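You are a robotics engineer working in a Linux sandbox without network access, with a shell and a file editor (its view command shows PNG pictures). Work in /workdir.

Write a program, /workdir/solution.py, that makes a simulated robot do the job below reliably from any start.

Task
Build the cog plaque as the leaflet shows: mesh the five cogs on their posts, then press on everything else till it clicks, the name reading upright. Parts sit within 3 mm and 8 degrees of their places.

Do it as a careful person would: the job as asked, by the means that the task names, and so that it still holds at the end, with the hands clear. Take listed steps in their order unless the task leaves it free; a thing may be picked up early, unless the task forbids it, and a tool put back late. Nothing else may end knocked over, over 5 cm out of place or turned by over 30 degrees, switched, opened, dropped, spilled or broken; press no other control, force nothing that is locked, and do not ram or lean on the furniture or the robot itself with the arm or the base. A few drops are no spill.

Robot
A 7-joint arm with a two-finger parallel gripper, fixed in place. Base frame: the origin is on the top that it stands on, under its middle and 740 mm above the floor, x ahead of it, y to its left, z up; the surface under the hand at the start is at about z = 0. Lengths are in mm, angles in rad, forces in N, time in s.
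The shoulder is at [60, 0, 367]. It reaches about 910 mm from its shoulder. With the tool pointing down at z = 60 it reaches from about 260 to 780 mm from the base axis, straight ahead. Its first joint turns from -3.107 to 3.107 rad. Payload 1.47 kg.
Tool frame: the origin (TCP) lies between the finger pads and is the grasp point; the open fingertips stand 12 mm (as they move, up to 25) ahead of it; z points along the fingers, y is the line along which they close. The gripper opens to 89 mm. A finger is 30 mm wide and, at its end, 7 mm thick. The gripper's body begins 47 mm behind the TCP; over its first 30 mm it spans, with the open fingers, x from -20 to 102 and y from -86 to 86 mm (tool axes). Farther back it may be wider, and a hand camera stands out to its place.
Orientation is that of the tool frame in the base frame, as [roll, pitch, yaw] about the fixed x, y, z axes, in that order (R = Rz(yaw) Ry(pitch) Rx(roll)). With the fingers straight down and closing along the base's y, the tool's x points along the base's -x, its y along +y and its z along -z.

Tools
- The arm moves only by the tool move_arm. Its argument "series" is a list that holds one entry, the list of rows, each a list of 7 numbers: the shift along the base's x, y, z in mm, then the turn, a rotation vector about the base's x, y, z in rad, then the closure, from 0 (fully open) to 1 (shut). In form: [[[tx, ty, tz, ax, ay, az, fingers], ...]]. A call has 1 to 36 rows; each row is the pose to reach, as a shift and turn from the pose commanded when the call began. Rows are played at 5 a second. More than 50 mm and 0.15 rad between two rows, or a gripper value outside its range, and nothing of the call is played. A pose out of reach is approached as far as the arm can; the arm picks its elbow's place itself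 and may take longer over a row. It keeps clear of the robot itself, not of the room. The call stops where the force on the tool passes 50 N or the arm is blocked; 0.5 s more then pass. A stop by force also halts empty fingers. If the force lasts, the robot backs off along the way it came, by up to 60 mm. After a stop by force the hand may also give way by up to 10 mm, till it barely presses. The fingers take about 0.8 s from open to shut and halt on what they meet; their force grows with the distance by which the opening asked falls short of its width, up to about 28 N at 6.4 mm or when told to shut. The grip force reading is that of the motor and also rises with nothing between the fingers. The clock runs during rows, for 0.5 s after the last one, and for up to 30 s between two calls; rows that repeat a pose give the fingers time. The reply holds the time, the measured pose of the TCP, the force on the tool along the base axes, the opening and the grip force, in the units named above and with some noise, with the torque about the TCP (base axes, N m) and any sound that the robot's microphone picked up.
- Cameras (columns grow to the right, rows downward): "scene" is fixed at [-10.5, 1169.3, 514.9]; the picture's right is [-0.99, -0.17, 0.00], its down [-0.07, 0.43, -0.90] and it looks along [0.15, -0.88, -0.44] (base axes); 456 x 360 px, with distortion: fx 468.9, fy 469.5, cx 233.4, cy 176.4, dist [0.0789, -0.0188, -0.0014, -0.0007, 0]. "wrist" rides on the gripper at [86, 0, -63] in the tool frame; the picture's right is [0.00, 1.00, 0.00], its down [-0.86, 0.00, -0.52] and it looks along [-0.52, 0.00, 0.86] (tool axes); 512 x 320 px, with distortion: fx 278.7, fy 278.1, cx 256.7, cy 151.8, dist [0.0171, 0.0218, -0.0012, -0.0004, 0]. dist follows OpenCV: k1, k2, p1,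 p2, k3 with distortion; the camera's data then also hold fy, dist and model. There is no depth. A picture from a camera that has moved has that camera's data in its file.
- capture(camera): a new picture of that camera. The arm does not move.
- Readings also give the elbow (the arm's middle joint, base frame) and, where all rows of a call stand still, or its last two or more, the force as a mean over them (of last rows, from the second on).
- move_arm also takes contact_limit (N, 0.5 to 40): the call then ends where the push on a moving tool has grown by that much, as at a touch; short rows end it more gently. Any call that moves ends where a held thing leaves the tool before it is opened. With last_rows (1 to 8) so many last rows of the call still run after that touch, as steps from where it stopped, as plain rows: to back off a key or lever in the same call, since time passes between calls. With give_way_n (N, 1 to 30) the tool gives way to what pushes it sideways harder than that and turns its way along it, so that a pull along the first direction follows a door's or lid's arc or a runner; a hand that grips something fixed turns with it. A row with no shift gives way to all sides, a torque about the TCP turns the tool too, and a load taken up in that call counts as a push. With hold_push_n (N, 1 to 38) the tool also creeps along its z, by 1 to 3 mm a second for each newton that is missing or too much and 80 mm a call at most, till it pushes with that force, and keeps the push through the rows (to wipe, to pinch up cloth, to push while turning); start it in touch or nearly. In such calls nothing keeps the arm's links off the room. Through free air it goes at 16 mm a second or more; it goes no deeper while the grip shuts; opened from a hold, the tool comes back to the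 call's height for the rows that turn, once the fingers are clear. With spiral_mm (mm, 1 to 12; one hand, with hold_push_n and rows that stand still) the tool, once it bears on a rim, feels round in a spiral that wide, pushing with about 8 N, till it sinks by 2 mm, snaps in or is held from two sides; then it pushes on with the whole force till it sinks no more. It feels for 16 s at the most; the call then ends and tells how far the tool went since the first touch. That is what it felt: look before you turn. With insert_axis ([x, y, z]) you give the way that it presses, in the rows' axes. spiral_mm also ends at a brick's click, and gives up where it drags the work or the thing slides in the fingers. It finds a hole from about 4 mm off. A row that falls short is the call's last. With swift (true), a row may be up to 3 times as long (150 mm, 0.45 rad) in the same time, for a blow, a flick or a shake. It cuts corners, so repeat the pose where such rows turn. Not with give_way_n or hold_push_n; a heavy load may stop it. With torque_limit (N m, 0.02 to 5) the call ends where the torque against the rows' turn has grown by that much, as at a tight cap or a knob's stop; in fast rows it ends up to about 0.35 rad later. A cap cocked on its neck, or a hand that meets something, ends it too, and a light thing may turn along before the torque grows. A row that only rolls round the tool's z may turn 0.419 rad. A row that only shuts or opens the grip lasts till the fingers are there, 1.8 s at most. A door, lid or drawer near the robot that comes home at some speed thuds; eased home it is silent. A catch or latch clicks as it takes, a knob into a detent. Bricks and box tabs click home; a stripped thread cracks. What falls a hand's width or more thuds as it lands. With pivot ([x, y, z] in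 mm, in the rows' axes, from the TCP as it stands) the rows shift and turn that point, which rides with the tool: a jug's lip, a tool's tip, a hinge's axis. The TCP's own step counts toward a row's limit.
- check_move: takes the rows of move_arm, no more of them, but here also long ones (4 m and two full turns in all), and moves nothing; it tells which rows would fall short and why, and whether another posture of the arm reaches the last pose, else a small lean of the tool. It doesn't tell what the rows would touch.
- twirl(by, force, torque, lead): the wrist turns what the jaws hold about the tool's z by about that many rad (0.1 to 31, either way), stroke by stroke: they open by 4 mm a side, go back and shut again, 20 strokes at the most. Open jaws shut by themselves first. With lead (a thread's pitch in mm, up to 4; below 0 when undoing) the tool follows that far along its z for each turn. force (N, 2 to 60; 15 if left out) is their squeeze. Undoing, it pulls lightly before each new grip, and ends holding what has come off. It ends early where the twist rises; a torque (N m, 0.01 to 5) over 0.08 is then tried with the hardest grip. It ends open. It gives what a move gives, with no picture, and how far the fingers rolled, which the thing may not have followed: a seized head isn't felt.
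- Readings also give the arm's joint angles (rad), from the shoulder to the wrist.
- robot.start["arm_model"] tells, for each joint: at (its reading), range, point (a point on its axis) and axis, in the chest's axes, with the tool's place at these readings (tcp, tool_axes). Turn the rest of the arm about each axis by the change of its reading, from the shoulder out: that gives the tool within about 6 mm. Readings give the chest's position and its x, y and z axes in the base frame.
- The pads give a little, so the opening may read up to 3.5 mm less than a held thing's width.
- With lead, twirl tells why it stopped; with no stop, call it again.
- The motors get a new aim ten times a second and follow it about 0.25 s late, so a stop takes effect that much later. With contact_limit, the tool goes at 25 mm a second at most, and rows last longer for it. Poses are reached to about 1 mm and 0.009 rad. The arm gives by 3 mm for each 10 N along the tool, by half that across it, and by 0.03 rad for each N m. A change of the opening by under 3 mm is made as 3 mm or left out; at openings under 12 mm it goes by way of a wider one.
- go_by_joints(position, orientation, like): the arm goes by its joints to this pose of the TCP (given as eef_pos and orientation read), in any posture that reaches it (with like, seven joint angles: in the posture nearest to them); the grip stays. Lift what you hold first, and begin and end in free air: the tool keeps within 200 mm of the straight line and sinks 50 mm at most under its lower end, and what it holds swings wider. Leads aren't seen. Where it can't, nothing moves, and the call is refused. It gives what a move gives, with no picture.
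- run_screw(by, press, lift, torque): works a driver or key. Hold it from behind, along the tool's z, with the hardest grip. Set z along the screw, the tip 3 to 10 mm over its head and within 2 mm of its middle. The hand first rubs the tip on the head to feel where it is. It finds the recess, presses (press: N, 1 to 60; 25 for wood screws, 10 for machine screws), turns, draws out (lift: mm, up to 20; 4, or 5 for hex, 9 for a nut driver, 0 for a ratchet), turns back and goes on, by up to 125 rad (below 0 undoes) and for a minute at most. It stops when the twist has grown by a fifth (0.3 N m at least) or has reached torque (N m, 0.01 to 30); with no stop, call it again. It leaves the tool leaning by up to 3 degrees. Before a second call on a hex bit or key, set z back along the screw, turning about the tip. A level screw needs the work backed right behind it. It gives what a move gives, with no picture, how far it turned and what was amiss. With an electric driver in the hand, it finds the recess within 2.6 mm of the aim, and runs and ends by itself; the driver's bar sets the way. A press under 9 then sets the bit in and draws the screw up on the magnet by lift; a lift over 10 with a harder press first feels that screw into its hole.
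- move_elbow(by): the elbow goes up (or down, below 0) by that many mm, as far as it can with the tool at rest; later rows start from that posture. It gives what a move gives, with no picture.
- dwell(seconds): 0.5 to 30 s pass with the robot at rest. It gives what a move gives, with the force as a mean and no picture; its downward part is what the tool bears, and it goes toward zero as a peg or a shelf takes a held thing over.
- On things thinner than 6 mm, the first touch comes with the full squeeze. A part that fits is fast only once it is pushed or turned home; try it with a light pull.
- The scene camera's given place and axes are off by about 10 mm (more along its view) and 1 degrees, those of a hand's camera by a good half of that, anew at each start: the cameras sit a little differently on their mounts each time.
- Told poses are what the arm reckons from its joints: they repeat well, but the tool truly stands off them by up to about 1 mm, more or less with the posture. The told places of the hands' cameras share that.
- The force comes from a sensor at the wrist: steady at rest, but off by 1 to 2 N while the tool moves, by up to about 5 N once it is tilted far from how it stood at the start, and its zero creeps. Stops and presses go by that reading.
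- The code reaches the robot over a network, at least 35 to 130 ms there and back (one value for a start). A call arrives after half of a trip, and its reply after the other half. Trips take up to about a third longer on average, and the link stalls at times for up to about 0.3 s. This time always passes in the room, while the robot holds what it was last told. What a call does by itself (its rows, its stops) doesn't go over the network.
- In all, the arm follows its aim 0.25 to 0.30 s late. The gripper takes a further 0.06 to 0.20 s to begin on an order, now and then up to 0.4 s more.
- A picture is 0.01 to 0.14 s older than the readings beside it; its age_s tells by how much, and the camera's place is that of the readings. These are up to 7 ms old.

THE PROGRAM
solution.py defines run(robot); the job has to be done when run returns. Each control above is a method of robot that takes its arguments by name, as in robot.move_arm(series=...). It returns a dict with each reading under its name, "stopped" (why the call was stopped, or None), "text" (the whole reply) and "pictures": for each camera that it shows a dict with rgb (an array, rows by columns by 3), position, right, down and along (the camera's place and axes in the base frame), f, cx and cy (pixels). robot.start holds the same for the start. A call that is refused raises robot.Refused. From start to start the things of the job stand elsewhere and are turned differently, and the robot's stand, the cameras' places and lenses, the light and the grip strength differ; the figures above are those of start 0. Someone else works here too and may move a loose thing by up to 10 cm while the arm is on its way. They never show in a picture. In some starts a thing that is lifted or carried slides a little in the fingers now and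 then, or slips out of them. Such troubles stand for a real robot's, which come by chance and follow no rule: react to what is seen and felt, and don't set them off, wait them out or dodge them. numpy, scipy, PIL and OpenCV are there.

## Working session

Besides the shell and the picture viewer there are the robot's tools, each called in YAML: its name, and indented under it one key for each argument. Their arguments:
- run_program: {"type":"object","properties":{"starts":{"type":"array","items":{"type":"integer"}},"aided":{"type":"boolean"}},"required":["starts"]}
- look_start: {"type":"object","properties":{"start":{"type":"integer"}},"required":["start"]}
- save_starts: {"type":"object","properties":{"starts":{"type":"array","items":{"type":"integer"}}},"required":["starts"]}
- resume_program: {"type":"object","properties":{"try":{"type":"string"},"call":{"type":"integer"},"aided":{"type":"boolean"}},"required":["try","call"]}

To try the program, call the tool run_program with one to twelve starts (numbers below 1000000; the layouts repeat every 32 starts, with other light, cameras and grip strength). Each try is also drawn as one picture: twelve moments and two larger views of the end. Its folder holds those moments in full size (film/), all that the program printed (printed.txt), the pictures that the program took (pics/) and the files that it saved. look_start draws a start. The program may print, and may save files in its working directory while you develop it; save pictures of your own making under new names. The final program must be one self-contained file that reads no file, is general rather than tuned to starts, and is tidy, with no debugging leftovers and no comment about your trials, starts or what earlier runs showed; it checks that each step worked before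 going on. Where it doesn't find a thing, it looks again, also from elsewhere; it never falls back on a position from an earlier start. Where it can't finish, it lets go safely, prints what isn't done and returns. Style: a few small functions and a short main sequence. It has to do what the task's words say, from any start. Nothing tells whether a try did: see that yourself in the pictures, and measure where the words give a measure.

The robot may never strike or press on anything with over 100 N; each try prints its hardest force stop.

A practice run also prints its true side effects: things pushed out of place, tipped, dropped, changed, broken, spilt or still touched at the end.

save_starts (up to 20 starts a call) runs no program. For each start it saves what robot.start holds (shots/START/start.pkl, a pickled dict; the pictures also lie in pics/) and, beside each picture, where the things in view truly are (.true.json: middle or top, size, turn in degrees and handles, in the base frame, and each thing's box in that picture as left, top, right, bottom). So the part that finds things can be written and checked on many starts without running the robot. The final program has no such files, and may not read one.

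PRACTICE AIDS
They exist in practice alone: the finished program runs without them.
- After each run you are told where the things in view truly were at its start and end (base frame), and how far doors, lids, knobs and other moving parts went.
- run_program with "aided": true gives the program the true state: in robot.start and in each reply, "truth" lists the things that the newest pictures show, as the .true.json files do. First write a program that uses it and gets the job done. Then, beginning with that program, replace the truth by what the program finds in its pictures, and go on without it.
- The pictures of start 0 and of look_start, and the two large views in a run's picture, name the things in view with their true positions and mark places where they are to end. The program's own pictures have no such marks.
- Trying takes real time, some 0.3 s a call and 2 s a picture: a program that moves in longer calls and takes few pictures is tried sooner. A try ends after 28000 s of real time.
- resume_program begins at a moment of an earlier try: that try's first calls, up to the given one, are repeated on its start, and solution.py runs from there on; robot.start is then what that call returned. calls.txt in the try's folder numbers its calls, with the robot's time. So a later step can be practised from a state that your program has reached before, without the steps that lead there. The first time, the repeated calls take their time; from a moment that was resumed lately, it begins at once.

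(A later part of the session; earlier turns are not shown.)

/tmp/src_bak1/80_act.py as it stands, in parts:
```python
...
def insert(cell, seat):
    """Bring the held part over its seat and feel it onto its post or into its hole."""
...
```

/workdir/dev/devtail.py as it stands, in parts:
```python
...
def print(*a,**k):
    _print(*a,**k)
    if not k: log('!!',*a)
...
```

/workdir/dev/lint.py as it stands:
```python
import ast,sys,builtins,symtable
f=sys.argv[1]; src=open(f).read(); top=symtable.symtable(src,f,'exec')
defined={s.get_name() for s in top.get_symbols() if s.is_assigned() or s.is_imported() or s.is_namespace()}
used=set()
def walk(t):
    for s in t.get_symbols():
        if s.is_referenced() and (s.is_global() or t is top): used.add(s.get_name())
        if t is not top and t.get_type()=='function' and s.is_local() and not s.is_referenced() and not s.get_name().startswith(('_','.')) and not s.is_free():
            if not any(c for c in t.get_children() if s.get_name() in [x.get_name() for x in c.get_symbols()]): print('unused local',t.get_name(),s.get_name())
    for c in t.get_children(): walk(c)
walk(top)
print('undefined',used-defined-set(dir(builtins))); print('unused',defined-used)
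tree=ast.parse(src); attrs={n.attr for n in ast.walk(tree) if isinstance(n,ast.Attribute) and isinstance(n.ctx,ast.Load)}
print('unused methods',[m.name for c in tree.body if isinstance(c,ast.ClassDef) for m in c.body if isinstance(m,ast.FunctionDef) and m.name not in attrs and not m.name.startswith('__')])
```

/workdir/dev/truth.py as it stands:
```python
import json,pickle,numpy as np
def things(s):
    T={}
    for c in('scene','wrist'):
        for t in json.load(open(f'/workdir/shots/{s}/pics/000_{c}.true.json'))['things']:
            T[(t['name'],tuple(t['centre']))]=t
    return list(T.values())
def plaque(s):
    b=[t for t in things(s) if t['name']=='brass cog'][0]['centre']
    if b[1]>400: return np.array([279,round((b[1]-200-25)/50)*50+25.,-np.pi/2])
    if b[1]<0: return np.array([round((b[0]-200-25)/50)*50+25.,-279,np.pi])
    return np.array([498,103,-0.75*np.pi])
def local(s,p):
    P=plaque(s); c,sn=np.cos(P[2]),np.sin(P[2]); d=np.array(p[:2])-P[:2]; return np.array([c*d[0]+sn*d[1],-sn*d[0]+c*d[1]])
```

```bash
cd /workdir; cat src/50_arm* src/60_cell* src/70_find*
```

```text
# ---------------------------------------------------------------- the arm

FULL_GAP = 88.7
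CAMERA = pose([86, 0, -63], Y * -0.544) @ pose(turn=Z * np.pi / 2)


def tip_reach(gap):
    """How far the fingertips stand ahead of the TCP."""
    return np.interp(gap, [0, 15, 24, 36, 53, 71, FULL_GAP], [24.8, 25.2, 25.0, 24.4, 22.4, 18.4, 12.2])


def lattice(xs, ys, zs, radius):
    points = np.stack(np.meshgrid(xs, ys, zs), -1).reshape(-1, 3)
    return np.c_[points, np.full(len(points), radius)]


def hand_balls(gap):
    """The hand as balls (x, y, z, radius) in the tool's frame."""
    tip, side = tip_reach(gap), np.array([-1, 1])
    inner = gap / 2
    return np.vstack([
        lattice(np.linspace(-14, 14, 7), np.outer([inner + 1, inner + 6], side).ravel(), [tip - 1], 1),
        lattice(np.linspace(-11.5, 11.5, 5), side * (inner + 3.5), tip - np.array([5, 11]), 3.5),
        lattice(np.linspace(-12.5, 12.5, 6), side * (inner + 12), [tip - 10], 2),
        lattice([-8, 0, 8], side * (inner + 7), tip - np.array([16, 24, 32, 39]), 7),
        lattice([-7, 7], side * (inner + 9), [tip - 46], 11),
        lattice([-6, 6], side * (inner + 18), [tip - 60], 15),
        lattice([-6, 6], side * (inner + 27), [tip - 78], 17),
        lattice([-8, 8], [-36, -12, 12, 36], [-61], 16),
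        lattice([-10, 10], [-28, 0, 28], [-88, -120], 28),
        lattice([-49], [-18, 0, 18], [-88, -106, -124], 9),
        lattice([48, 64, 78], [0], [0], 9) + np.array([[0, 0, -100, 0], [0, 0, -88, 0], [0, 0, -78, 0]]),
        lattice([90], [-5, 5], [-69], 23),
        lattice([0], [0], [-160, -200, -245], 50)])


def finger_hulls(T, gap):
    """The fingers as sets of corner points, each the hull of some cross-sections (width, from y, to y, z)."""
    tip, inner = tip_reach(gap), gap / 2
    pieces = [[(14, inner, inner + 7, tip + 0.3), (15.5, inner, inner + 7.5, tip - 4), (15.5, inner, inner + 7.5, tip - 38)],
              [(14, inner + 4, inner + 10, tip - 16), (14, inner + 4, inner + 15, tip - 40), (14, inner + 2, inner + 15, tip - 50)],
              [(14, inner + 4, inner + 15, tip - 40), (18, 6, 40 + inner / 3, -62)]]
    return [apply(T, [[x, side * y, z] for wide, *ys, z in piece for x in (-wide, wide) for y in ys])
            for side in (-1, 1) for piece in pieces]


class Chain:
    """The arm's kinematics."""

    def __init__(self, start):
        model, chest = start["arm_model"], np.array(start["chest position"])
        self.rest = np.array(model["at"])
        self.limits = np.array(model["range"]).T + [[0.06], [-0.06]]
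        self.points, self.axes = np.array(model["point"]) + chest, unit(np.array(model["axis"]))
        self.tool = pose(model["tcp"] + chest, Rotation.from_matrix(np.transpose(model["tool_axes"])).as_rotvec())
        self.cross = np.cross(np.eye(3), self.axes[:, None])

    def forward(self, joints):
        """For rows of joint angles: the tool's poses, and the joints' points and axes."""
        angles = (np.atleast_2d(joints) - self.rest)[..., None, None]
        turns = np.eye(3) + np.sin(angles) * self.cross + (1 - np.cos(angles)) * (self.cross @ self.cross)
        T = np.tile(np.eye(4), (len(angles), 1, 1))
        points, axes = np.empty((2, len(angles), 7, 3))
        for j in range(7):
            points[:, j] = T[:, :3, :3] @ self.points[j] + T[:, :3, 3]
            axes[:, j] = T[:, :3, :3] @ self.axes[j]
            T[:, :3, :3] = T[:, :3, :3] @ turns[:, j]
            T[:, :3, 3] = points[:, j] - T[:, :3, :3] @ self.points[j]
        return T @ self.tool, points, axes

    def solve(self, target, seeds=None):
        """The elbow-up postures that reach a pose."""
        if seeds is None:
            out = target[:3, 3] - 200 * target[:3, 2] - self.points[0]
            if np.linalg.norm(out) > 740:
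                return np.zeros((0, 7))
            seeds = [[np.arctan2(out[1], out[0]), 0.3, 0, 1.9, twist, bend, 0]
                     for twist, bend in ((0, 1), (1.4, 1), (-1.4, 1), (2.6, 0.7), (-2.6, 0.7), (0, -0.6), (2.6, -0.6), (-2.6, -0.6))]
        joints = np.array(seeds, float).reshape(-1, 7)
        for _ in range(30):
            T, points, axes = self.forward(joints)
            error = np.c_[(target[:3, 3] - T[:, :3, 3]) / 300, turn_of(target @ inv(T))]
            if abs(error).max() < 3e-4:
                break
            J = np.concatenate([np.cross(axes, T[:, None, :3, 3] - points) / 300, axes], 2)
            J[:, 2] = 0
            step = (J @ np.linalg.solve(J.transpose(0, 2, 1) @ J + 5e-4 * np.eye(6), error[..., None]))[..., 0]
            joints += step / np.maximum(1, abs(step[:, :6]).max(1) / 0.5)[:, None]
            joints[:, :6] = np.clip(joints[:, :6], *self.limits[:, :6])
        joints[:, 6] = wrap(joints[:, 6])
        return joints[(abs(error).max(1) < 2e-3) & (abs(joints[:, 6]) < self.limits[1, 6])]

    def balls(self, joints):
        """For rows of joint angles: the forearm and the wrist as balls."""
        T, points, axes = self.forward(joints)
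        wrist, ahead, across = points[:, 5], axes[:, 4], axes[:, 5]
        flange = T[:, :3, 3] - 245 * T[:, :3, 2]
        centres = ([wrist + across * k for k in (-35, 0, 35)] + [(wrist + flange) / 2]
                   + [wrist - ahead * k for k in (70, 140, 210, 280, 340)] + [points[:, 3]])
        radii = [52, 52, 52, 52, 62, 62, 58, 58, 62, 70]
        return np.concatenate([np.stack(centres, 1), np.broadcast_to(np.c_[radii], (len(T), len(radii), 1))], 2)


class Arm:
    """The robot's controls, with the latest readings."""

    def __init__(self, robot):
        self.robot, self.chain = robot, Chain(robot.start)
        self.mount, self.closure, self.clicks = np.eye(4), 0.0, 0
        self.read(robot.start)

    def read(self, reply):
        self.pose = pose(reply["eef_pos"], Rotation.from_euler("xyz", reply["orientation"]).as_rotvec())
        self.joints = np.array(reply["joint angles"])
        self.gap = reply["finger_gap"]
        self.force = np.array(reply.get("mean force", reply["contact_force"]))
        heard = " ".join(line for line in reply["text"].split("\n") if line.startswith("heard"))
        self.clicks += ("snap" in heard or "click" in heard) - ("pop" in heard)
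        return reply["stopped"]

    def play(self, poses, **options):
        """Go through some poses, five a second. Returns why the move was stopped, or None."""
        rows = [[*map(float, np.r_[T[:3, 3] - self.pose[:3, 3], turn_of(T @ inv(self.pose))]), self.closure] for T in poses]
        try:
            return self.read(self.robot.move_arm(series=[rows], **options))
        except self.robot.Refused as refusal:
            raise Trouble(f"a move was refused: {refusal}") from refusal

    def line(self, target, step=25, rest=0, **options):
        """Go straight to a pose."""
        at, turn = target[:3, 3], turn_of(target @ inv(self.pose))
        count = int(np.clip(np.ceil(max(np.linalg.norm(at - self.pose[:3, 3]) / step, np.linalg.norm(turn) / 0.13)), 1, 34))
        poses = [pose(place, turn * share) @ pose(turn=turn_of(self.pose))
                 for place, share in zip(np.linspace(self.pose[:3, 3], at, count + 1), np.linspace(0, 1, count + 1))]
        return self.play(poses[1:] + poses[-1:] * rest, **options)

    def swing(self, joints, target):
        """Go to a pose by the joints; where that is refused, take the same way in rows."""
        angles = Rotation.from_matrix(target[:3, :3]).as_euler("xyz")
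        try:
            return self.read(self.robot.go_by_joints(position=target[:3, 3].tolist(), orientation=angles.tolist(),
                                                     like=joints.tolist()))
        except self.robot.Refused:
            log("refused", self.joints, joints)
            poses = self.chain.forward(np.linspace(self.joints, joints, 300))[0]
            steps = np.maximum(np.linalg.norm(np.diff(poses[:, :3, 3], axis=0), axis=1) / 30,
                               np.linalg.norm(turn_of(poses[1:] @ inv(poses[:-1])), axis=1) / 0.11)
            rows = [*poses[1:][np.diff(np.r_[0, np.cumsum(steps)] // 1) > 0], target]
            return next(filter(None, (self.play(rows[k:k + 20]) for k in range(0, len(rows), 20))), None)

    def fingers(self, gap):
        self.closure = float(np.clip(1 - gap / FULL_GAP, 0, 1))
        self.line(self.pose)

    def shot(self):
        """A picture from the hand at rest. The camera's place is taken from the tool's, so that the two agree."""
        self.read(self.robot.dwell(seconds=0.5))
        picture = self.robot.capture(camera="wrist")["pictures"]["wrist"]
        return Shot({**picture, "position": apply(self.pose, CAMERA[:3, 3])}, self.mount)


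# ---------------------------------------------------------------- moving about the workplace

YAWS = rad(np.arange(0, 360, 15))


class Cell:
    """The arm and what is known of the things around it."""

    def __init__(self, robot):
        self.arm = Arm(robot)
        self.plaque = self.mat = self.sheet = None
        self.loose = []         # with poses in the base frame
        self.fitted = {}        # by (kind, place), with poses in the plaque's frame
        self.held = None        # with its pose in the tool's frame
        self.grip = None
        self.white = np.ones(3, np.float32)

    def lay_out(self, plaque):
        self.plaque, self.mat = plaque, shifted(plaque, -Z * PLAQUE_TOP)

    def screens(self):
        """The tall things that block the view."""
        wide = Block(sheet_pose(self.mat, 0, 150), np.add(SHEET_HALF, (100, 0)), -120, 0, margin=10)
        return STAND + [wide if self.sheet is None else Block(self.sheet, SHEET_HALF, -120, 0, margin=10)]

    def floor(self, rim=0.0):
        """The table, the mat with its rail, the plaque and the discs of the fitted cogs, each so much wider."""
        discs = [rod(part.pose, part.kind.slices[0][0] - 3, -COG_SEAT, 5) for part in self.placed() if part.kind.teeth]
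        return [Block(self.mat, (2000, 2000), -100, 0), Block(self.mat, MAT_HALF, -10, MAT_TOP, rim),
                Block(self.mat @ pose(X * RAIL_AT), (13, 110), 0, RAIL_TOP, rim), Block(self.plaque, PLAQUE_HALF, -20, 0, rim), *discs]

    def walls(self):
        """The tall things and the bounds of the work space."""
        return self.screens() + [Block(self.mat @ pose(Y * 845), (2000, 500), 0, 2000, margin=25),
                                 Block(self.mat @ pose(Y * 680), (2000, 500), 480, 2000),
                                 Block(self.mat @ pose(X * 1130), (500, 2000), 0, 2000)]

    def placed(self, but=None):
        """The fitted parts, with poses in the base frame."""
        return [Part(part.kind, self.plaque @ part.pose) for part in self.fitted.values() if part is not but]

    def posts(self):
        blocks = [rod(self.plaque @ pose([*kind.post, 0]), radius, 0, high, 0.5)
                  for kind in COGS for radius, high in ((7, COG_SEAT), (3, POST_TOP))]
        return blocks + [rod(self.plaque @ pose([*at, 0]), 2, 0, 7) for at in PEGS]

    def obstacles(self, but=None):
        fitted = [block for part in self.placed(but) for block in part.kind.blocks(part.pose, 0.7)]
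        loose = [block for part in self.loose if part is not but for block in part.kind.blocks(part.pose, 2)]
        return self.floor(2.5) + self.walls() + self.posts() + fitted + loose

    def load(self):
        """The hand and what it holds, as balls."""
        balls = hand_balls(self.arm.gap)
        return balls if self.held is None else np.vstack([balls, carried(self.held.pose, self.held.kind.balls())])

    def posture(self, poses, blocks, spare=0):
        """Joint angles for the first of some nearby poses, from which the arm follows them all with room to spare."""
        chain = self.arm.chain
        options = chain.solve(poses[0])
        for joints in sorted(options, key=self.strain):
            track = [joints]
            for T in poses[1:]:
                track += list(chain.solve(T, track[-1]))
            if len(track) == len(poses) and abs(np.diff(track + track[-1:], axis=0)).max() < 1.0:
                if clearance(chain.balls(track), blocks).min() > spare and clearance(chain.balls(track)[:, :4], STAND).min() > 10:
                    return joints
        return None

    def strain(self, joints):
        """How awkward a posture is, and how far off."""
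        awkward = 4 * (joints[5] < 0) + 8 * max(0.25 - abs(joints[5]), 0) + max(abs(joints[4]) - 1.5, 0)
        return awkward + 0.3 * abs(joints - self.arm.joints).sum()

    def waypoints(self, start, goal):
        """Postures above the start, high over the mat, and above the goal."""
        chain = self.arm.chain

        def raised(joints):
            T = chain.forward(joints)[0][0]
            out, (right, ahead) = unit((T[:3, 3] - chain.points[0]) * [1, 1, 0]), self.mat[:3, :2].T
            steps = [Z * 50, Z * 120, Z * 200, Z * 60 - out * 50, Z * 120 - out * 80, Z * 120 + out * 80, Z * 200 + out * 100,
                     Z * 15 - ahead * 70, Z * 70 - ahead * 130, Z * 40 + ahead * 80, Z * 40 + right * 60, Z * 40 - right * 60]
            return [tuple(q) for step in steps for q in chain.solve(shifted(T, step), joints)]

        over = [(*q[:6], roll) for x in (-150, 150) for q in chain.solve(hand_pose(apply(self.mat, [x, -40, 230]), 0))[:1]
                for roll in np.linspace(start[6], goal[6], 3)]
        return raised(start), over, raised(goal)

    def route(self, goal):
        """The quickest postures that lead to the goal with room all the way, but for what its two ends lack."""
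        chain, blocks, load, start = self.arm.chain, self.obstacles(), self.load(), self.arm.joints
        things = [block for block in blocks if block is not COLUMN]
        wanted = np.c_[[22] * len(blocks) + [6] * len(things)]

        def room_along(track):
            poses = chain.forward(track)[0]
            return poses[:, :3, 3], np.vstack([rooms(carried(poses, load), blocks), rooms(chain.balls(track), things)])

        @cache
        def leeway(a, b):
            """The least share of the wanted room between two postures: beyond the very ends, and beyond what these lack."""
            places, room = room_along(np.linspace(a, b, int(abs(np.subtract(b, a)).max() / 0.04) + 3))
            away = np.linalg.norm(places[:, None] - ends, axis=2)
            return [np.where(room > (tight[:, None] + gain * away - 1.5).min(2), 1, room / wanted).min() for gain in (0.1, 0)]

        ends, tight = room_along([start, goal])
        if leeway(tuple(start), tuple(goal))[0] >= 1:
            return [goal]
        ways = [[tuple(start), *filter(None, stops), tuple(goal)]
                for stops in product(*([()] + some for some in self.waypoints(start, goal)))]
        ways.sort(key=lambda way: (abs(np.diff(way, axis=0)).max(1) + 0.8).sum())
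        for (measure, least), way in product(((0, 1), (0, 0.4), (1, 0.25)), ways):
            if all(leeway(a, b)[measure] >= least for a, b in zip(way, way[1:])):
                return np.array(way[1:])
        raise Trouble("there is no free way")

    def travel(self, target, goal):
        """Bring the hand to a pose, in the given posture."""
        arm, start = self.arm, self.arm.joints
        for stop in self.route(goal):
            for joints in np.linspace(start, stop, int(abs(stop - start)[:6].max() / 1.3) + 2)[1:]:
                stopped = arm.swing(joints, target if np.allclose(joints, goal) else arm.chain.forward(joints)[0][0])
                if stopped:
                    raise Trouble(f"the move was stopped: {stopped}")
            start = stop

    def photo(self, masked=True):
        """A picture from the hand, in balanced colours and with the fingers and the tall things marked as hidden."""
        shot = self.arm.shot()
        shot.rgb *= self.white
        hide(shot, finger_hulls(self.arm.pose, self.arm.gap))
        if masked:
            hide(shot, [block.skin() for block in self.screens()], 3)
        return shot

    def look(self, point, distance, yaw=None, slant=0.0, aside=0.0, masked=True):
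        """A picture of a point: from about this far, with the camera's side facing about this way, slant off the plumb."""
        yaw = yaw_of(self.arm.pose) if yaw is None else yaw
        wishes = sorted((abs(turn) + 2.5 * abs(lean - slant) + farther / 80, turn, lean, farther)
                        for turn in wrap(YAWS) for lean in slant + rad([0, 16, -14, 32]) for farther in (0, 50, -40)
                        if farther >= 0 or distance > 250)
        blocks, load = self.obstacles(), self.load()
        for _, turn, lean, farther in wishes:
            T = hand_pose((0, 0, 0), yaw + turn, 0.544 - lean)
            eye = apply(T @ CAMERA, [0, 0, 0])
            T = shifted(T, point - apply(T @ CAMERA, [aside, -0.08 * distance, distance + farther]))
            sight = np.c_[np.linspace(point + Z * 25, eye + T[:3, 3], 12), np.zeros(12)]
            if clearance(carried(T, load), blocks) < 15 or clearance(sight, self.screens()) < -3:
                continue
            joints = self.posture([T], blocks, 8)
            if joints is not None:
                try:
                    self.travel(T, joints)
                except Trouble:
                    continue
                return self.photo(masked)
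        raise Trouble("there is no place to look from")


# ---------------------------------------------------------------- finding things

SPOTS = [(-30, -170), (-250, -170), (-330, -30), (-260, 90), (40, 90), (250, 100), (400, 100), (380, -40), (220, -60)]
OTHER_SPOTS = [(0, 0), (-150, 130), (-380, 120), (-450, -120), (-300, -300), (-80, -280), (200, -150), (480, -100), (500, 150),
               (300, 260), (150, 130)]


def facing_away(plaque):
    """The plaque's outline fits both ways round; the robot stands on the reader's side."""
    return plaque @ pose(turn=Z * np.pi * (inv(plaque)[1, 3] > 0))


def get_bearings(cell):
    """Find the plaque, calibrate the hand's camera on it, and find the leaflet."""
    arm = cell.arm
    cell.lay_out(facing_away(find_plaque(Shot(arm.robot.start["pictures"]["scene"]), (150, 0, PLAQUE_TOP), 750, 5)[0]))
    arm.fingers(14)
    shot = cell.look(apply(cell.plaque, [0, -40, 0]), 350, yaw_of(cell.plaque) + np.pi / 2)
    plaque, score = find_plaque(shot, cell.plaque[:3, 3], 330, 2.5)
    if score < 0.5:
        raise Trouble("the plaque is not found")
    cell.lay_out(facing_away(plaque))
    ahead = yaw_of(cell.plaque) + np.pi / 2
    arm.fingers(FULL_GAP)
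    shots = [cell.look(plaque[:3, 3], distance, ahead + rad(turn), rad(slant), aside)
             for distance, turn, slant, aside in ((230, 0, 0, 75), (230, 0, 0, -75), (200, 0, 31, 0),
                                                  (220, 90, 25, 0), (220, -90, 25, 0), (210, -160, 31, 0))]
    arm.mount, plaque = calibrate(shots, cell.plaque)
    cell.lay_out(plaque)
    paper = np.vstack([shot.flatten(plaque @ pose([-70, -45, 0]), (18, 20), 2)[0].reshape(-1, 3) for shot in shots])
    cell.white = (PAPER / np.median(paper / paper[:, 1:2], axis=0)).astype(np.float32)
    for x, turn in ((0, -160), (60, -120), (-60, 0)):
        shot = cell.look(apply(cell.mat, [x, 145, 20]), 400, ahead + rad(turn), rad(25), masked=False)
        sheet, score = find_sheet(shot, cell.mat)
        if score > 0.62:
            cell.sheet = sheet
            break


def search(cell, shot, kind, around, half):
    """The parts of a kind that a picture shows near a point, other than the known ones, as (score, part)."""
    shot = copy(shot)
    shot.hidden = shot.hidden.copy()
    alike = [block for part in cell.placed() if part.kind.colour == kind.colour for block in part.kind.blocks(part.pose)]
    hide(shot, [block.skin() for block in alike + cell.posts()], 2)
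    others, found = [part for part in cell.loose if part.kind is not kind], []
    for spot in sightings(shot, pose([around[0], around[1], cell.mat[2, 3] + 13]), (half, half), kind):
        if not any(part.covers(spot, 2) for part in others):
            score, T = recognise(kind, [shot], spot, cell.floor())
            part = Part(kind, T)
            if score > 0.75 * kind.least and not any(other.covers(part.middle, 4) for other in others + cell.placed()):
                found.append((score, part))
    return found


def take_in(cell, shots):
    """Add the best sightings in some pictures to the loose parts, for each kind of which too few are known."""
    for kind in KINDS:
        def lacking():
            return sum(part.kind is kind for part in [*cell.loose, *cell.fitted.values()]) < kind.count

        found = []
        for shot in shots if lacking() else []:
            ahead = shot.pose[:3, 2]
            found += search(cell, shot, kind, shot.eye - ahead * shot.eye[2] / ahead[2], 300)
        for _, part in sorted(found, key=lambda both: -both[0]):
            if lacking() and not any(other.kind is kind and other.covers(part.middle, 6) for other in cell.loose):
                cell.loose.append(part)


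def survey(cell, spots=SPOTS, yaw=None):
    """Look over some spots of the mat's frame for the loose parts."""
    cell.arm.fingers(14)
    shots = []
    for x, y in spots:
        with suppress(Trouble):
            shots.append(cell.look(apply(cell.mat, [x, y, 10]), 320, yaw))
    take_in(cell, shots)
```

```bash
cd /workdir; cat src/72_locate*; cat runs/033_start121/printed.txt; echo; cat runs/033_start130/printed.txt; echo; cat runs/033_start120/printed.txt; cat dev/load.py dev/h9.py
```

```text
def face(shots, T, points):
    """The brightness that some pictures show at points of a part: one array for each picture, NaN where hidden."""
    pixels = [shot.project(apply(T, points)) for shot in shots]
    return np.array([np.where(shot.sees(at), np.log(sample(shot.rgb, at).mean(2) + 10), np.nan) for shot, at in zip(shots, pixels)])


def rays(angles, radii, height, aside=0.0):
    return heading(angles)[:, None] * radii[:, None] + heading(angles + np.pi / 2)[:, None] * aside + Z * height


def long_hand(shots, T):
    """The turn about the dial's axis that brings its y along the long hand: at an hour mark, 113 degrees before the short one."""
    angles = rad(np.arange(360))
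    hands, marks = (np.nanmean(face(shots, T, rays(angles, np.arange(low, high, 0.5), 10)), axis=(0, 2))
                    for low, high in ((4, 8.6), (11, 13.1)))
    hands, marks = (np.nan_to_num(np.nanmedian(light) - light) for light in (hands, marks))
    hands, marks = (dark - ndimage.median_filter(dark, 61, mode="wrap") for dark in (hands, marks))
    hands = ndimage.gaussian_filter1d(hands, 5, mode="wrap")
    hand = angles[np.argmax(np.minimum(hands, np.roll(hands, 113)))]
    return hand + wrap(np.angle(marks @ np.exp(12j * angles)) / 12 - hand, np.pi / 6) - np.pi / 2


def underline(shots, T):
    """The turn about the name plate's axis that brings the even, bright bar under the name."""
    lines = np.stack(np.broadcast_arrays(np.linspace(-19, 19, 39), np.array([-7, 7.0])[:, None], 10.0), -1)
    below, above = np.nanmean(np.nanpercentile(face(shots, T, lines), 30, axis=2), axis=0)
    return np.pi * (above > below)


def crank_peg(shots, T):
    """The turn about the brass cog's axis that brings its x to the peg: on a spoke in line with a tooth, and uneven along it."""
    angles, radii = np.arange(BRASS.teeth) * 2 * np.pi / BRASS.teeth, np.arange(17, 26.6, 0.5)
    spokes = (angles[:11, None] + np.arange(6) * np.pi / 3).ravel()
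    on, left, right = (face(shots, T, rays(spokes, np.arange(13, 21.0), 5.5, aside)) for aside in (0, 3, -3))
    ridge = np.nanmean((on - np.maximum(left, right)).reshape(len(shots), 11, -1), axis=(0, 2))
    pair = np.argmax(np.nan_to_num(ridge, nan=-1)) + np.array([0, 11])
    along = np.concatenate([face(shots, T, rays(angles[pair], radii, 6, aside)) for aside in (-1.5, 0, 1.5)])
    uneven = np.nanmean(abs(np.diff(along[..., ::2], 2, axis=2)), axis=(0, 2))
    return angles[pair[np.argmax(np.nan_to_num(uneven))]]


def bore(kind, shots, T):
    """How much the picture that best faces a part's foot speaks for a dark bore in a smooth rim there, or against it."""
    shot = max(shots, key=lambda shot: unit(T[:3, 3] - shot.eye) @ T[:3, 2])
    offsets = np.arange(-2, 2.1, 0.5)
    rings = rays(YAWS, np.r_[0.5, 1, 1.5, kind.slices[0][0] * np.array([0.54, 0.62, 0.7])], 0)
    middle, rim = np.split(np.array([face([shot], T, rings + [x, y, 0])[0] for x, y in product(offsets, offsets)]), 2, axis=2)
    contrast = np.percentile(rim.max(2), 10, axis=1) - middle.mean((1, 2))
    rough = np.median(abs(np.diff(rim, axis=1)), axis=(1, 2)) * (kind is CAP)
    return np.nan_to_num((contrast - 7 * rough).max() - 0.1) * (unit(T[:3, 3] - shot.eye) @ T[:3, 2] > 0.3)


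def foot_first(kind, shots, T):
    """The pose of the knob or of a cap, turned end for end if its outline and its bore say so."""
    middle = pose(kind.shape.middle)
    ends = [refine(kind, shots, end, [3, 3, 3, 0.15, 0.15, 0.2], 2) for end in (T, T @ middle @ pose(turn=X * np.pi) @ inv(middle))]
    log("bore", [(round(float(bore(kind, shots, end)), 2), round(float(agreement(kind, shots, end)), 2)) for end in ends])
    return max(ends, key=lambda end: bore(kind, shots, end) + 1.4 * agreement(kind, shots, end))


def oriented(kind, shots, T):
    """A part's pose, turned to its print or its peg."""
    read = {DIAL: long_hand, NAME: underline, BRASS: crank_peg}.get(kind)
    return T if read is None else T @ pose(turn=Z * read(shots, T))


def bedded(kind, shots, T, floor):
    """A part's pose, fitted anew to the way of resting on the floor that suits the pictures; as it is, if none does."""
    middle, tilt = apply(T, kind.shape.middle), tilt_of(T)
    fits = [(agreement(kind, shots, T) - 0.13, T)]
    for rest in (rest for rest in rad(kind.rests) if abs(rest - tilt) < rad(38)):
        level = laid(kind, pose(middle, unit(np.cross(Z, T[:3, 2])) * (rest - tilt)) @ pose(-middle) @ T, floor)
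        for guess in [level] + leanings(kind, level, floor):
            slack = 0.001 if np.allclose(guess[:3, 2], level[:3, 2]) else 0.03
            fit = refine(kind, shots, guess, [3, 3, 0.1 + 20 * slack, slack, slack, 0.2], 2.5)
            fits.append((agreement(kind, shots, fit) - slack, fit))
    log("bedded", [(round(float(score), 2), tilt_deg(fit)) for score, fit in fits])
    return max(fits, key=lambda both: both[0])[1]


def top_view(cell, spot):
    return cell.look(spot, 175, np.arctan2(spot[1], spot[0] - 60), rad(12))


def side_views(cell, spot, swing=1.2):
    """Slanting pictures of a spot, from one side of where the hand is and then from the other."""
    yaw, turn = yaw_of(cell.arm.pose), np.copysign(swing, cell.arm.joints[6])
    return (cell.look(spot, 160, yaw + side, rad(42)) for side in (turn, -turn))


def spot_again(cell, part, shot):
    """The best sighting in a picture of a part that was last seen about there; None if there is none."""
    kind = part.kind
    score, T = recognise(kind, [shot], part.middle, cell.floor(), [part.pose])
    found = [(score, Part(kind, T))] if score > 0.75 * kind.least else []
    if score < kind.least + 0.1:
        found += search(cell, shot, kind, part.middle, 130)
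    found = [(score - np.linalg.norm(seen.middle - part.middle) / 150, seen) for score, seen in found
             if not any(other.covers(seen.middle, 4) for other in cell.loose)]
    return max(found, key=lambda both: both[0])[1] if found else None


def examine(cell, part):
    """Measure a loose part from three sides, other ones after a setback. If it is not about there, forget it and return False."""
    kind, shots = part.kind, [top_view(cell, part.middle)]
    cell.loose.remove(part)
    seen = spot_again(cell, part, shots[0])
    if seen is None:
        return False
    shots += side_views(cell, seen.middle, (1.2, 0.6, 2.0)[max(part.setbacks, 0) % 3])
    T = recognise(kind, shots, seen.middle, cell.floor(), [seen.pose])[1]
    log("examine", shots[0].n, np.array([agreement(kind, [shot], T) * 100 for shot in shots]).astype(int), "tilt", tilt_deg(T))
    shots = [shot for shot in shots if agreement(kind, [shot], T) > 0.7 * kind.least]
    if len(shots) < 2:
        return False
    if kind in (KNOB, CAP):
        ends = (T[:2, 2], -T[:2, 2]) if kind is KNOB else ()
        T = foot_first(kind, shots + [cell.look(seen.middle, 160, np.arctan2(y, x), rad(45)) for x, y in ends], T)
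    T = refine(kind, shots, T, [3, 3, 3, 0.15, 0.15, 0.2], 1.5)
    part.pose = oriented(kind, shots, bedded(kind, shots, T, cell.floor()))
    cell.loose.append(part)
    return True


def locate(cell, kind):
    """A loose part of a kind, freshly measured, or None. One on the plaque comes first, a troublesome or lying one last."""
    def order(part):
        return part.setbacks - part.pose[2, 2] / 3 - 3 * (abs(apply(inv(cell.plaque), part.middle)[:2]) < PLAQUE_HALF).all()

    lost = []
    for looked in range(4):
        if looked == 3:
            cell.loose = []
            survey(cell, OTHER_SPOTS, yaw_of(cell.mat) + 1)
        if looked:
            survey(cell, lost if looked == 1 else SPOTS)
        for part in sorted((part for part in cell.loose if part.kind is kind), key=order):
            if examine(cell, part):
                return part
            lost.append(apply(inv(cell.mat), part.middle)[:2])
            if order(part) < -1:
                break
    return None


def read_turn(cell, part):
    """Measure how far a fitted part that can spin is turned from the leaflet's picture."""
    kind, T = part.kind, cell.plaque @ part.pose
    shots = [top_view(cell, T[:3, 3]), next(side_views(cell, T[:3, 3]))]
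    fits = [refine(kind, shots, T @ pose(turn=Z * turn), [1, 1, 0.5, 0.005, 0.005, 0.2], 2) for turn in (0, -0.1, 0.1)]
    T = oriented(kind, shots, max(fits, key=lambda fit: agreement(kind, shots, fit)))
    log("crank" if kind is BRASS else "hands", shots[0].n, v6(inv(cell.plaque) @ T), err(kind, T))
    part.pose = pose(part.pose[:3, 3], Z * yaw_of(inv(cell.plaque) @ T))
    return yaw_of(part.pose)


def plaque_is_steady(cell, shot):
    """Whether a picture shows some of the plaque's marks, and shows them where they are thought to be."""
    places, pixels = find_marks(shot, cell.plaque, 3)
    points = apply(cell.plaque, places)
    off = np.linalg.norm(shot.project(points) - pixels, axis=1) * [shot.grain(point) for point in points]
    log("marks", off)
    return len(off) >= 2 and np.median(off) < 1.9


def find_plaque_again(cell):
    for turn in rad([90, 0, 180]):
        shot = cell.look(cell.plaque[:3, 3], 260, yaw_of(cell.plaque) + turn)
        seen = fit_plaque(shot, cell.plaque)
        if seen is None:
            seen = fit_plaque(shot, facing_away(find_plaque(shot, cell.plaque[:3, 3], 300, 2)[0]), (5, 4, 2))
        if seen is not None:
            log("plaque again", v6(inv(cell.plaque) @ seen))
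            cell.plaque = shifted(seen, Z * (cell.plaque[2, 3] - seen[2, 3]))
            return
    raise Trouble("the plaque is not seen")
Trying again: the crank knob cannot be gripped.
Trying again: the crank knob cannot be gripped.
Trying again: the crank knob cannot be gripped.
Trying again: the crank knob cannot be gripped.
Trying again: the crank knob cannot be gripped.
Trying again: the crank knob cannot be gripped.
Trying again: the crank knob cannot be gripped.
Trying again: the crank knob cannot be gripped.
Trying again: the crank knob cannot be gripped.
Trying again: the crank knob cannot be gripped.
The crank knob could not be fitted.
The crank knob could not be fitted.
Not fitted: crank knob.

Trying again: the brass cog is no longer where it was seen.
Trying again: the move was stopped: the held thing left the tool; the commanded pose is now the measured one.
Trying again: the move was stopped: the held thing left the tool; the commanded pose is now the measured one.
Trying again: the move was stopped: the held thing left the tool; the commanded pose is now the measured one.
The pearl pin could not be fitted.
All parts are fitted.

Trying again: the move was stopped: the held thing left the tool; the commanded pose is now the measured one.
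Trying again: the iron cog has slipped out.
Trying again: the rose cap is no longer where it was seen.
Trying again: the pearl pin has slipped out.
No loose pearl pin is found.
Trying again: the move was stopped: the held thing left the tool; the commanded pose is now the measured one.
No loose pearl pin is found.
Not fitted: pearl pin.
import os
os.environ["OMP_NUM_THREADS"]="1"; os.environ["OPENBLAS_NUM_THREADS"]="1"
import glob,pickle,json,time,sys
def log(*a): print(*a)
def err(*a): return ''
def tilt_deg(T): return round(float(np.degrees(np.arccos(np.clip(T[2,2],-1,1)))))
for _f in sorted(glob.glob('/workdir/src/[0-8]*.py')): exec(compile(open(_f).read(),_f,'exec'))
np.set_printoptions(precision=2, suppress=True, linewidth=170)
def pkl(f,cam='wrist',mount=np.eye(4)): return Shot(pickle.load(open(f,'rb'))['pictures'][cam],mount)
def png(f,mount=np.eye(4)):
    d=json.load(open(f[:-4]+'.json')); d['rgb']=cv2.imread(f)[:,:,::-1]; return Shot(d,mount)
def save(f,im): cv2.imwrite('/workdir/pics/'+f,np.clip(im,0,255).astype(np.uint8)[...,::-1] if im.ndim==3 else np.clip(im,0,255).astype(np.uint8))
def tile(ims,cols):
    h=max(i.shape[0] for i in ims); w=max(i.shape[1] for i in ims)
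    ims=[cv2.copyMakeBorder(np.clip(i,0,255).astype(np.uint8),0,h-i.shape[0],0,w-i.shape[1],0) for i in ims]
    while len(ims)%cols: ims.append(np.zeros_like(ims[0]))
    return np.vstack([np.hstack(ims[i:i+cols]) for i in range(0,len(ims),cols)])
def v6(T): return np.r_[T[:3,3],np.degrees(turn_of(T))]
def tool_of(rep): 
    T=np.eye(4); T[:3,:3]=Rotation.from_euler('xyz',rep['orientation']).as_matrix(); T[:3,3]=rep['eef_pos']; return T
def gridded(im,half,step,every=5,lab=10):
    im=np.ascontiguousarray(np.clip(im[::-1],0,255).astype(np.uint8)); h,w=im.shape[:2]
    for x in range(-int(half[0]//every)*every,int(half[0])+1,every):
        for y in range(-int(half[1]//every)*every,int(half[1])+1,every):
            u,v=int(round(w//2+x/step)),int(round(h//2-y/step)); cv2.circle(im,(u,v),1 if x and y else 2,(0,255,0),-1)
            if x%lab==0 and y==0: cv2.putText(im,str(x),(u-8,10),0,.35,(255,255,0))
            if y%lab==0 and x==0: cv2.putText(im,str(y),(0,v+3),0,.35,(255,255,0))
    return im
def pk(f):
    d,T,g=pickle.load(open(f,'rb')); s=Shot.__new__(Shot); s.__dict__.update(d); s.tool=T; s.gap=g; return s
def pk(f):
    d,T,g=pickle.load(open(f,'rb')); s=Shot.__new__(Shot); s.__dict__.update(d); s.tool=T; s.gap=g
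    s.rgb=(s.rgb*d.get('white',1)).astype(np.float32); s.name=f; return s
_pk=pk
def pk(f,mount=None):
    s=_pk(f); s.layers={}; s.n=int(f[-6:-3])
    if mount is not None: s.remount(mount)
    return s
def kind_of(name):
    for k in KINDS:
        if k.name in name: return k
def overlay(s,kind,T,zoom=3,size=200,txt=''):
    u,v=s.project(apply(T,kind.shape.middle)); z=zoom
    M=np.float32([[z,0,size/2-z*u],[0,z,size/2-z*v]]); im=np.clip(cv2.warpAffine(s.rgb,M,(size,size),flags=cv2.INTER_CUBIC),0,255).astype(np.uint8)
    p,a,st,_=kind.shape.edges(apply(inv(T),s.eye),1.0); px=(s.project(apply(T,p))-[u,v])*z+size/2
    for (x,y),k in zip(px,st):
        if 0<=x<size-1 and 0<=y<size-1: im[int(round(y)),int(round(x))]=(0,255,0) if k else (255,255,0)
    cv2.putText(im,txt,(2,10),0,.38,(255,255,255)); return im
def facing(s,c,half,step,every=2):
    d=unit(s.eye-c); x=unit(np.cross(Z,d)); T=np.eye(4); T[:3,:3]=np.c_[x,np.cross(d,x),d]; T[:3,3]=c
    print('elev',np.degrees(np.arcsin(d[2])),'cos',np.hypot(*d[:2])); return gridded(s.flatten(T,half,step)[0],half,step,every,10)
def upright(s,c,half,step,every=2):
    d=unit((s.eye-c)*[1,1,0]); x=unit(np.cross(Z,d)); T=np.eye(4); T[:3,:3]=np.c_[x,Z,d]; T[:3,3]=c
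    return gridded(s.flatten(T,half,step)[0],half,step,every,10)
class _R: pass
def cell_at(run,n):
    s=pk(f'/workdir/runs/{run}/p{n:03d}.pk'); r=_R(); r.start=pickle.load(open(f'/workdir/shots/{int(run.split("start")[1])%32}/start.pkl','rb')); r.start.setdefault('stopped',None); r.start.setdefault('text','')
    c=Cell(r); c.plaque,c.mat,c.sheet=s.plaque,s.mat,s.sheet; dec=lambda e:Part(kind_of(e[0]),e[1],e[2])
    c.loose=[dec(e) for e in s.loose]; c.fitted={STEPS[i]:dec(e) for i,e in enumerate(s.fitted)}; c.held=s.held and dec(s.held)
    c.arm.joints,c.arm.pose,c.arm.gap=s.joints,s.tool,s.gap; return c,s
def show_route(c,goal):
    start=c.arm.joints; ch=c.arm.chain; print('start',start,ch.forward(start)[0][0][:3,3])
    for stop in c.route(goal):
        count=int(abs(stop-start)[:6].max()/1.3)+1
        for q in np.linspace(start,stop,count+1)[1:]: print('   ',q,ch.forward(q)[0][0][:3,3],ch.forward(q)[0][0][:3,2])
        start=stop
import os
DATA=[os.path.basename(os.path.dirname(f)) for f in sorted(glob.glob('/workdir/runs/02[0-3]*/data.pk'))]
def data(run): return pickle.load(open(f'/workdir/runs/{run}/data.pk','rb'))
def shot_of(run,n):
    s=pk(f'/workdir/runs/{run}/p{n:03d}.pk'); s.told[:3,3]=apply(s.tool,CAMERA[:3,3]); return s
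def pmap(f,items):
    import multiprocessing as mp
    cv2.setNumThreads(1)
    with mp.Pool(2) as p: return p.map(f,items,1)
CAL=pickle.load(open('/workdir/dev/cal.pk','rb'))
RUNS=[r for r in DATA if data(r).get('survey')]
def layout(run): return int(run.split('start')[1])%32
def truths(run):
    import truth as tr
    out=[t for t in data(run)['truth'] if kind_of(t['name']) and 'leaflet' not in t['name']]
    for t in tr.things(layout(run)):
        k=kind_of(t['name'])
        if k and sum(u['name']==t['name'] for u in out)<k.count and not any(u['name']==t['name'] and np.linalg.norm(np.subtract(u['centre'],t['centre']))<12 for u in out): out.append(t)
    return out
def data_cell(run):
    c,_=cell_at(run,data(run)['survey'][0]); c.arm.mount=CAL[run][0]; c.lay_out(CAL[run][1]); return c
def data_shot(c,run,n):
    s=shot_of(run,n); s.remount(c.arm.mount); s.hidden[:]=0; hide(s,finger_hulls(s.tool,s.gap)); hide(s,[b.skin() for b in c.screens()],3); s.n=n; return s
exec(open('/workdir/dev/load.py').read())
def tilt_tool(T): return round(180-np.degrees(tilt_of(T)))
def tryit(run,n,kind,place,fix=None):
    c,s=cell_at(run,n); part=[p for p in c.loose if p.kind is kind][-1]; t0=time.process_time()
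    if fix: part.pose=fix(part.pose,c)
    c.fitted.pop((kind,place),None)
    g,j,d=choose_grip(c,part,seat_for(c,kind,place))
    T=part.pose@g.pose; held=Part(kind,inv(g.pose)); end,_=rest_landing(c,part,g,DROPS)
    print(run,n,part.middle,tilt_deg(part.pose),'firm',g.firm,'direct',d,np.degrees(g.key),round(g.width,1),round(g.cost,1),'lean',tilt_tool(T),'end tilt',tilt_deg(end),'drop',round(end[2,3]-laid(kind,end,c.floor())[2,3],1),'lean',tilt_tool(end@g.pose),'roll',(end@g.pose)[2,1].round(2),f'{time.process_time()-t0:.1f}s')
if __name__=='__main__':
    tryit('031_start107',90,PIN,HOLES[1]); tryit('031_start107',94,PIN,HOLES[1])
    tryit('029_start88',89,CAP,COGS[4].post)
    tryit('029_start88',136,PIN,HOLES[2])
    tryit('029_start88',138,PIN,HOLES[2])
    tryit('029_start88',76,CAP,COGS[4].post,lambda P,c:resting(CAP,P[:3,3],1,rad(123),c.floor()))
    tryit('029_start61',109,PIN,HOLES[3])
```

```bash
cd /workdir; cat dev/i5.py; cat dev/mk.sh dev/final.sh; python3 -c "
import sys; sys.path.insert(0,'dev')
import truth
for t in truth.things(25): print(t['name'],t['centre'],t.get('size'),t.get('turn'))
"; ls runs/033_start121 runs/033_start121/film; ls runs/033_start121/pics | wc -l; ls -d runs/*start25 runs/*start57 runs/*start89
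```

```text
exec(open('/workdir/dev/load.py').read())
run=sys.argv[1]; p=np.array(eval(sys.argv[2]),float); ims=[]
for f in sorted(glob.glob(f'/workdir/runs/{run}/pics/*_wrist.png')):
    s=png(f); px=s.project(p)
    if s.sees(px,8) and (p-s.eye)@s.pose[:3,2]>50:
        z=2.2; im=np.clip(cv2.warpAffine(s.rgb,np.float32([[z,0,100-z*px[0]],[0,z,100-z*px[1]]]),(200,200),flags=cv2.INTER_CUBIC),0,255).astype(np.uint8)
        cv2.putText(im,os.path.basename(f)[:3],(2,12),0,.45,(255,255,0)); ims.append(im)
print(len(ims)); save('a.png',tile(ims[:40] if len(ims)<=40 else ims[:8]+ims[-32:],8))
#!/bin/sh
cd /workdir; cat src/[0-8]*.py dev/devtail.py dev/$1 > solution.py
#!/bin/sh
cd /workdir; cat src/[0-8]*.py | grep -vE '^\s*(log\(|say\(|final_look\()' | python3 -c "
import sys,re
s=sys.stdin.read()
s=re.sub(r'\n+(# -{20,})',r'\n\n\n\1',s); s=re.sub(r'\n{4,}','\n\n\n',s)
open('solution.py','w').write(s.rstrip()+'\n')"
python3 -m py_compile solution.py; python3 dev/lint.py solution.py | grep -v "unused local"; wc solution.py
brass cog [349.0, 475.0, 15.0] [71.0, 71.0, 17.0] None
steel cog [284.0, 570.0, 15.0] [35.0, 34.0, 17.0] None
copper cog [341.0, 641.0, 15.0] [56.0, 56.0, 17.0] None
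teal cog [262.0, 496.0, 15.0] [41.0, 41.0, 17.0] None
iron cog [180.0, 650.0, 15.0] [50.0, 50.0, 17.0] None
pink rose cap [134.0, 526.0, 9.0] [22.0, 23.0, 19.0] None
pink rose cap [407.0, 189.0, 15.0] [22.0, 23.0, 19.0] None
pink rose cap [88.0, 490.0, 9.0] [22.0, 23.0, 19.0] None
pink rose cap [370.0, -91.0, 16.0] [22.0, 23.0, 19.0] None
pink rose cap [152.0, 474.0, 15.0] [22.0, 23.0, 19.0] None
pearl pin [340.0, -22.0, 13.0] [15.0, 15.0, 24.0] None
pearl pin [249.0, -70.0, 21.0] [15.0, 15.0, 24.0] None
pearl pin [407.0, 4.0, 13.0] [15.0, 15.0, 24.0] None
pearl pin [282.0, -40.0, 13.0] [15.0, 15.0, 24.0] None
clock dial [315.0, 60.0, 11.0] [34.0, 34.0, 10.0] None
name plate [219.0, 75.0, 11.0] [56.0, 24.0, 10.0] None
runs/033_start121:
calls.txt
film
film.png
pics
printed.txt
solution.py

runs/033_start121/film:
00_0s.png
01_49s.png
02_122s.png
03_170s.png
04_274s.png
05_432s.png
06_695s.png
07_923s.png
08_1135s.png
09_1326s.png
10_1630s.png
11_1951s.png
552
runs/022_start25
runs/029_start57ls: cannot access 'runs/*start89': No such file or directory
```

View /workdir/runs/033_start121/film.png

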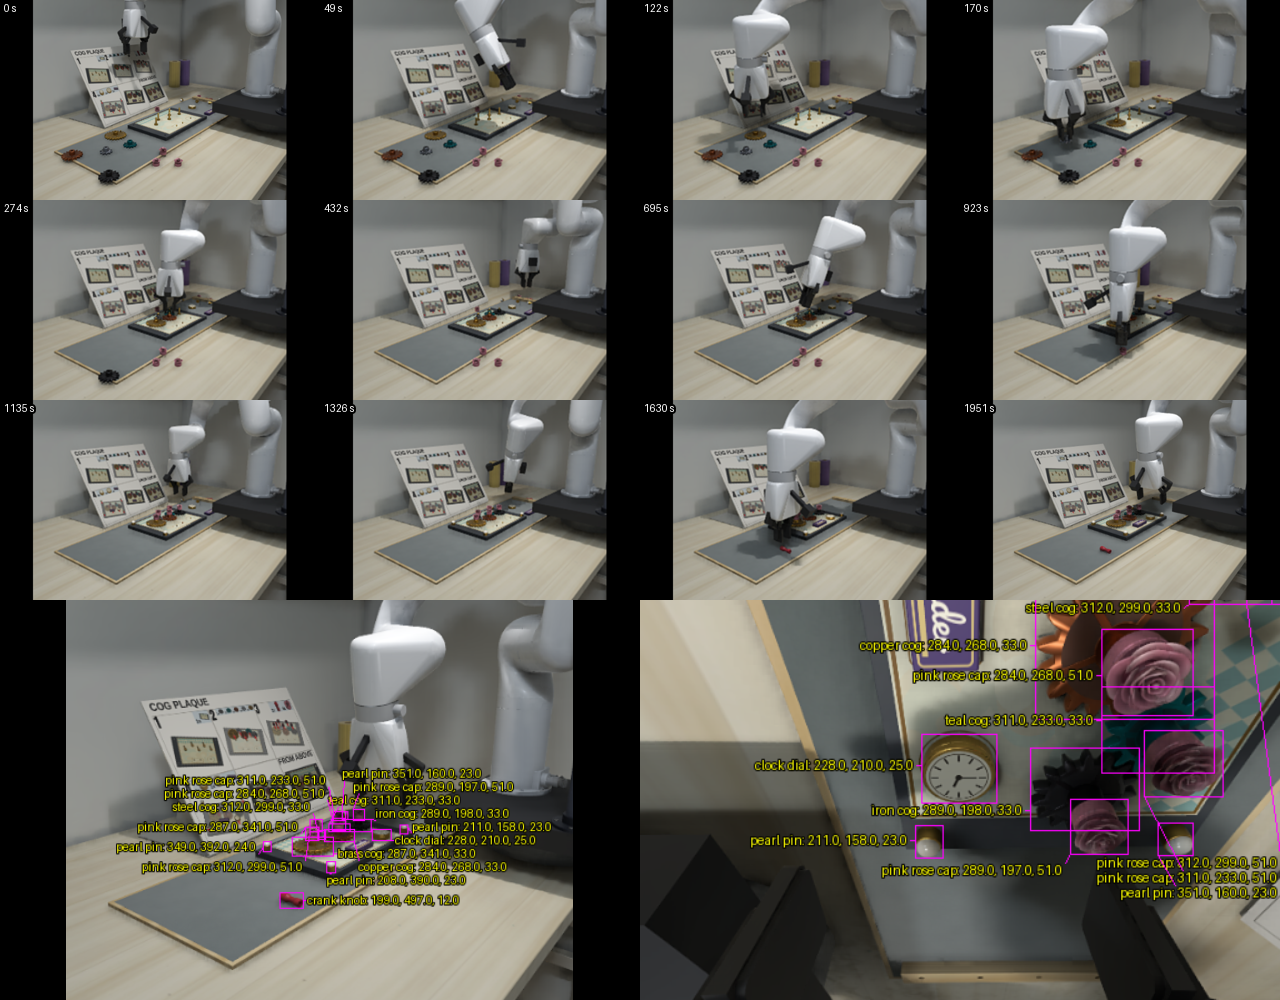

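```bash
cd /workdir; grep -n -i "knob\|Trying\|could not" runs/029_start57/log.txt | head -20; grep -n -A8 "== crank knob" runs/029_start57/log.txt | head -60; head -30 runs/033_start121/calls.txt
```

```text
53:== crank knob (-67.5, 8.5) 299.6
64:== crank knob (-67.5, 8.5) 362.0
209:shows 127 crank knob 0.98
53:== crank knob (-67.5, 8.5) 299.6
54-crank 43 [-66.9   8.6   4.5   0.1  -0.1  -0.3] err [0.5 0.2 0.1] tilt 0/0 yaw -90/-90
55-examine 45 [np.float64(0.71), np.float64(0.66)] tilt 83
56-bore 0 0.47 -0.14
57-bore 1 0.53 0.07
58-bore 1 0.68 0.16
59-bedded [(0.46, 95), (0.59, 90), (0.47, 88)]
60-at [314.7 -89.   12.7] tilt 90 yaw -88.7 key [270.   0.   0.] [-12.4 -18.   18.9] 36 48 loose err [0.7 0.  0.7] tilt 90/89
61-last look 49 0.8 [-0.3 -0.1  0.1] err [0.4 0.2 0.7] tilt 90/89
--
64:== crank knob (-67.5, 8.5) 362.0
65-crank 50 [-66.9   8.5   5.1   0.1   0.1  -0.2] err [0.4 0.2 0.7] tilt 0/0 yaw -90/-90
66-examine 52 [np.float64(0.99), np.float64(0.74)] tilt 89
67-bore 0 0.38 0.08
68-bore 0 0.57 0.29
69-bore 1 0.6 0.03
70-bedded [(0.73, 88), (0.84, 90)]
71-at [238.8 496.   12.6] tilt 90 yaw 85.1 key [  84.  -228.6] [-34.8   0.   23.8] 13 25 direct err [-0.2  0.   0.6] tilt 90/88
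72-last look 56 0.7 [-0.5 -0.1 -0.1] err [-0.7 -0.   0.5] tilt 90/88
1 1.9 s move_arm
2 5.4 s go_by_joints
3 8.8 s go_by_joints
4 9.9 s dwell
5 9.9 s capture
6 12.5 s move_arm
7 13.7 s go_by_joints
8 14.8 s dwell
9 14.8 s capture
10 16.4 s go_by_joints
11 17.4 s dwell
12 17.5 s capture
13 19.9 s go_by_joints
14 21.0 s dwell
15 21.0 s capture
16 23.8 s go_by_joints
17 24.9 s dwell
18 24.9 s capture
19 29.6 s go_by_joints
20 30.7 s dwell
21 30.7 s capture
22 37.3 s go_by_joints
23 38.4 s dwell
24 38.5 s capture
25 43.4 s go_by_joints
26 44.4 s dwell
27 44.5 s capture
28 46.3 s move_arm
29 47.5 s go_by_joints
30 48.6 s dwell
```

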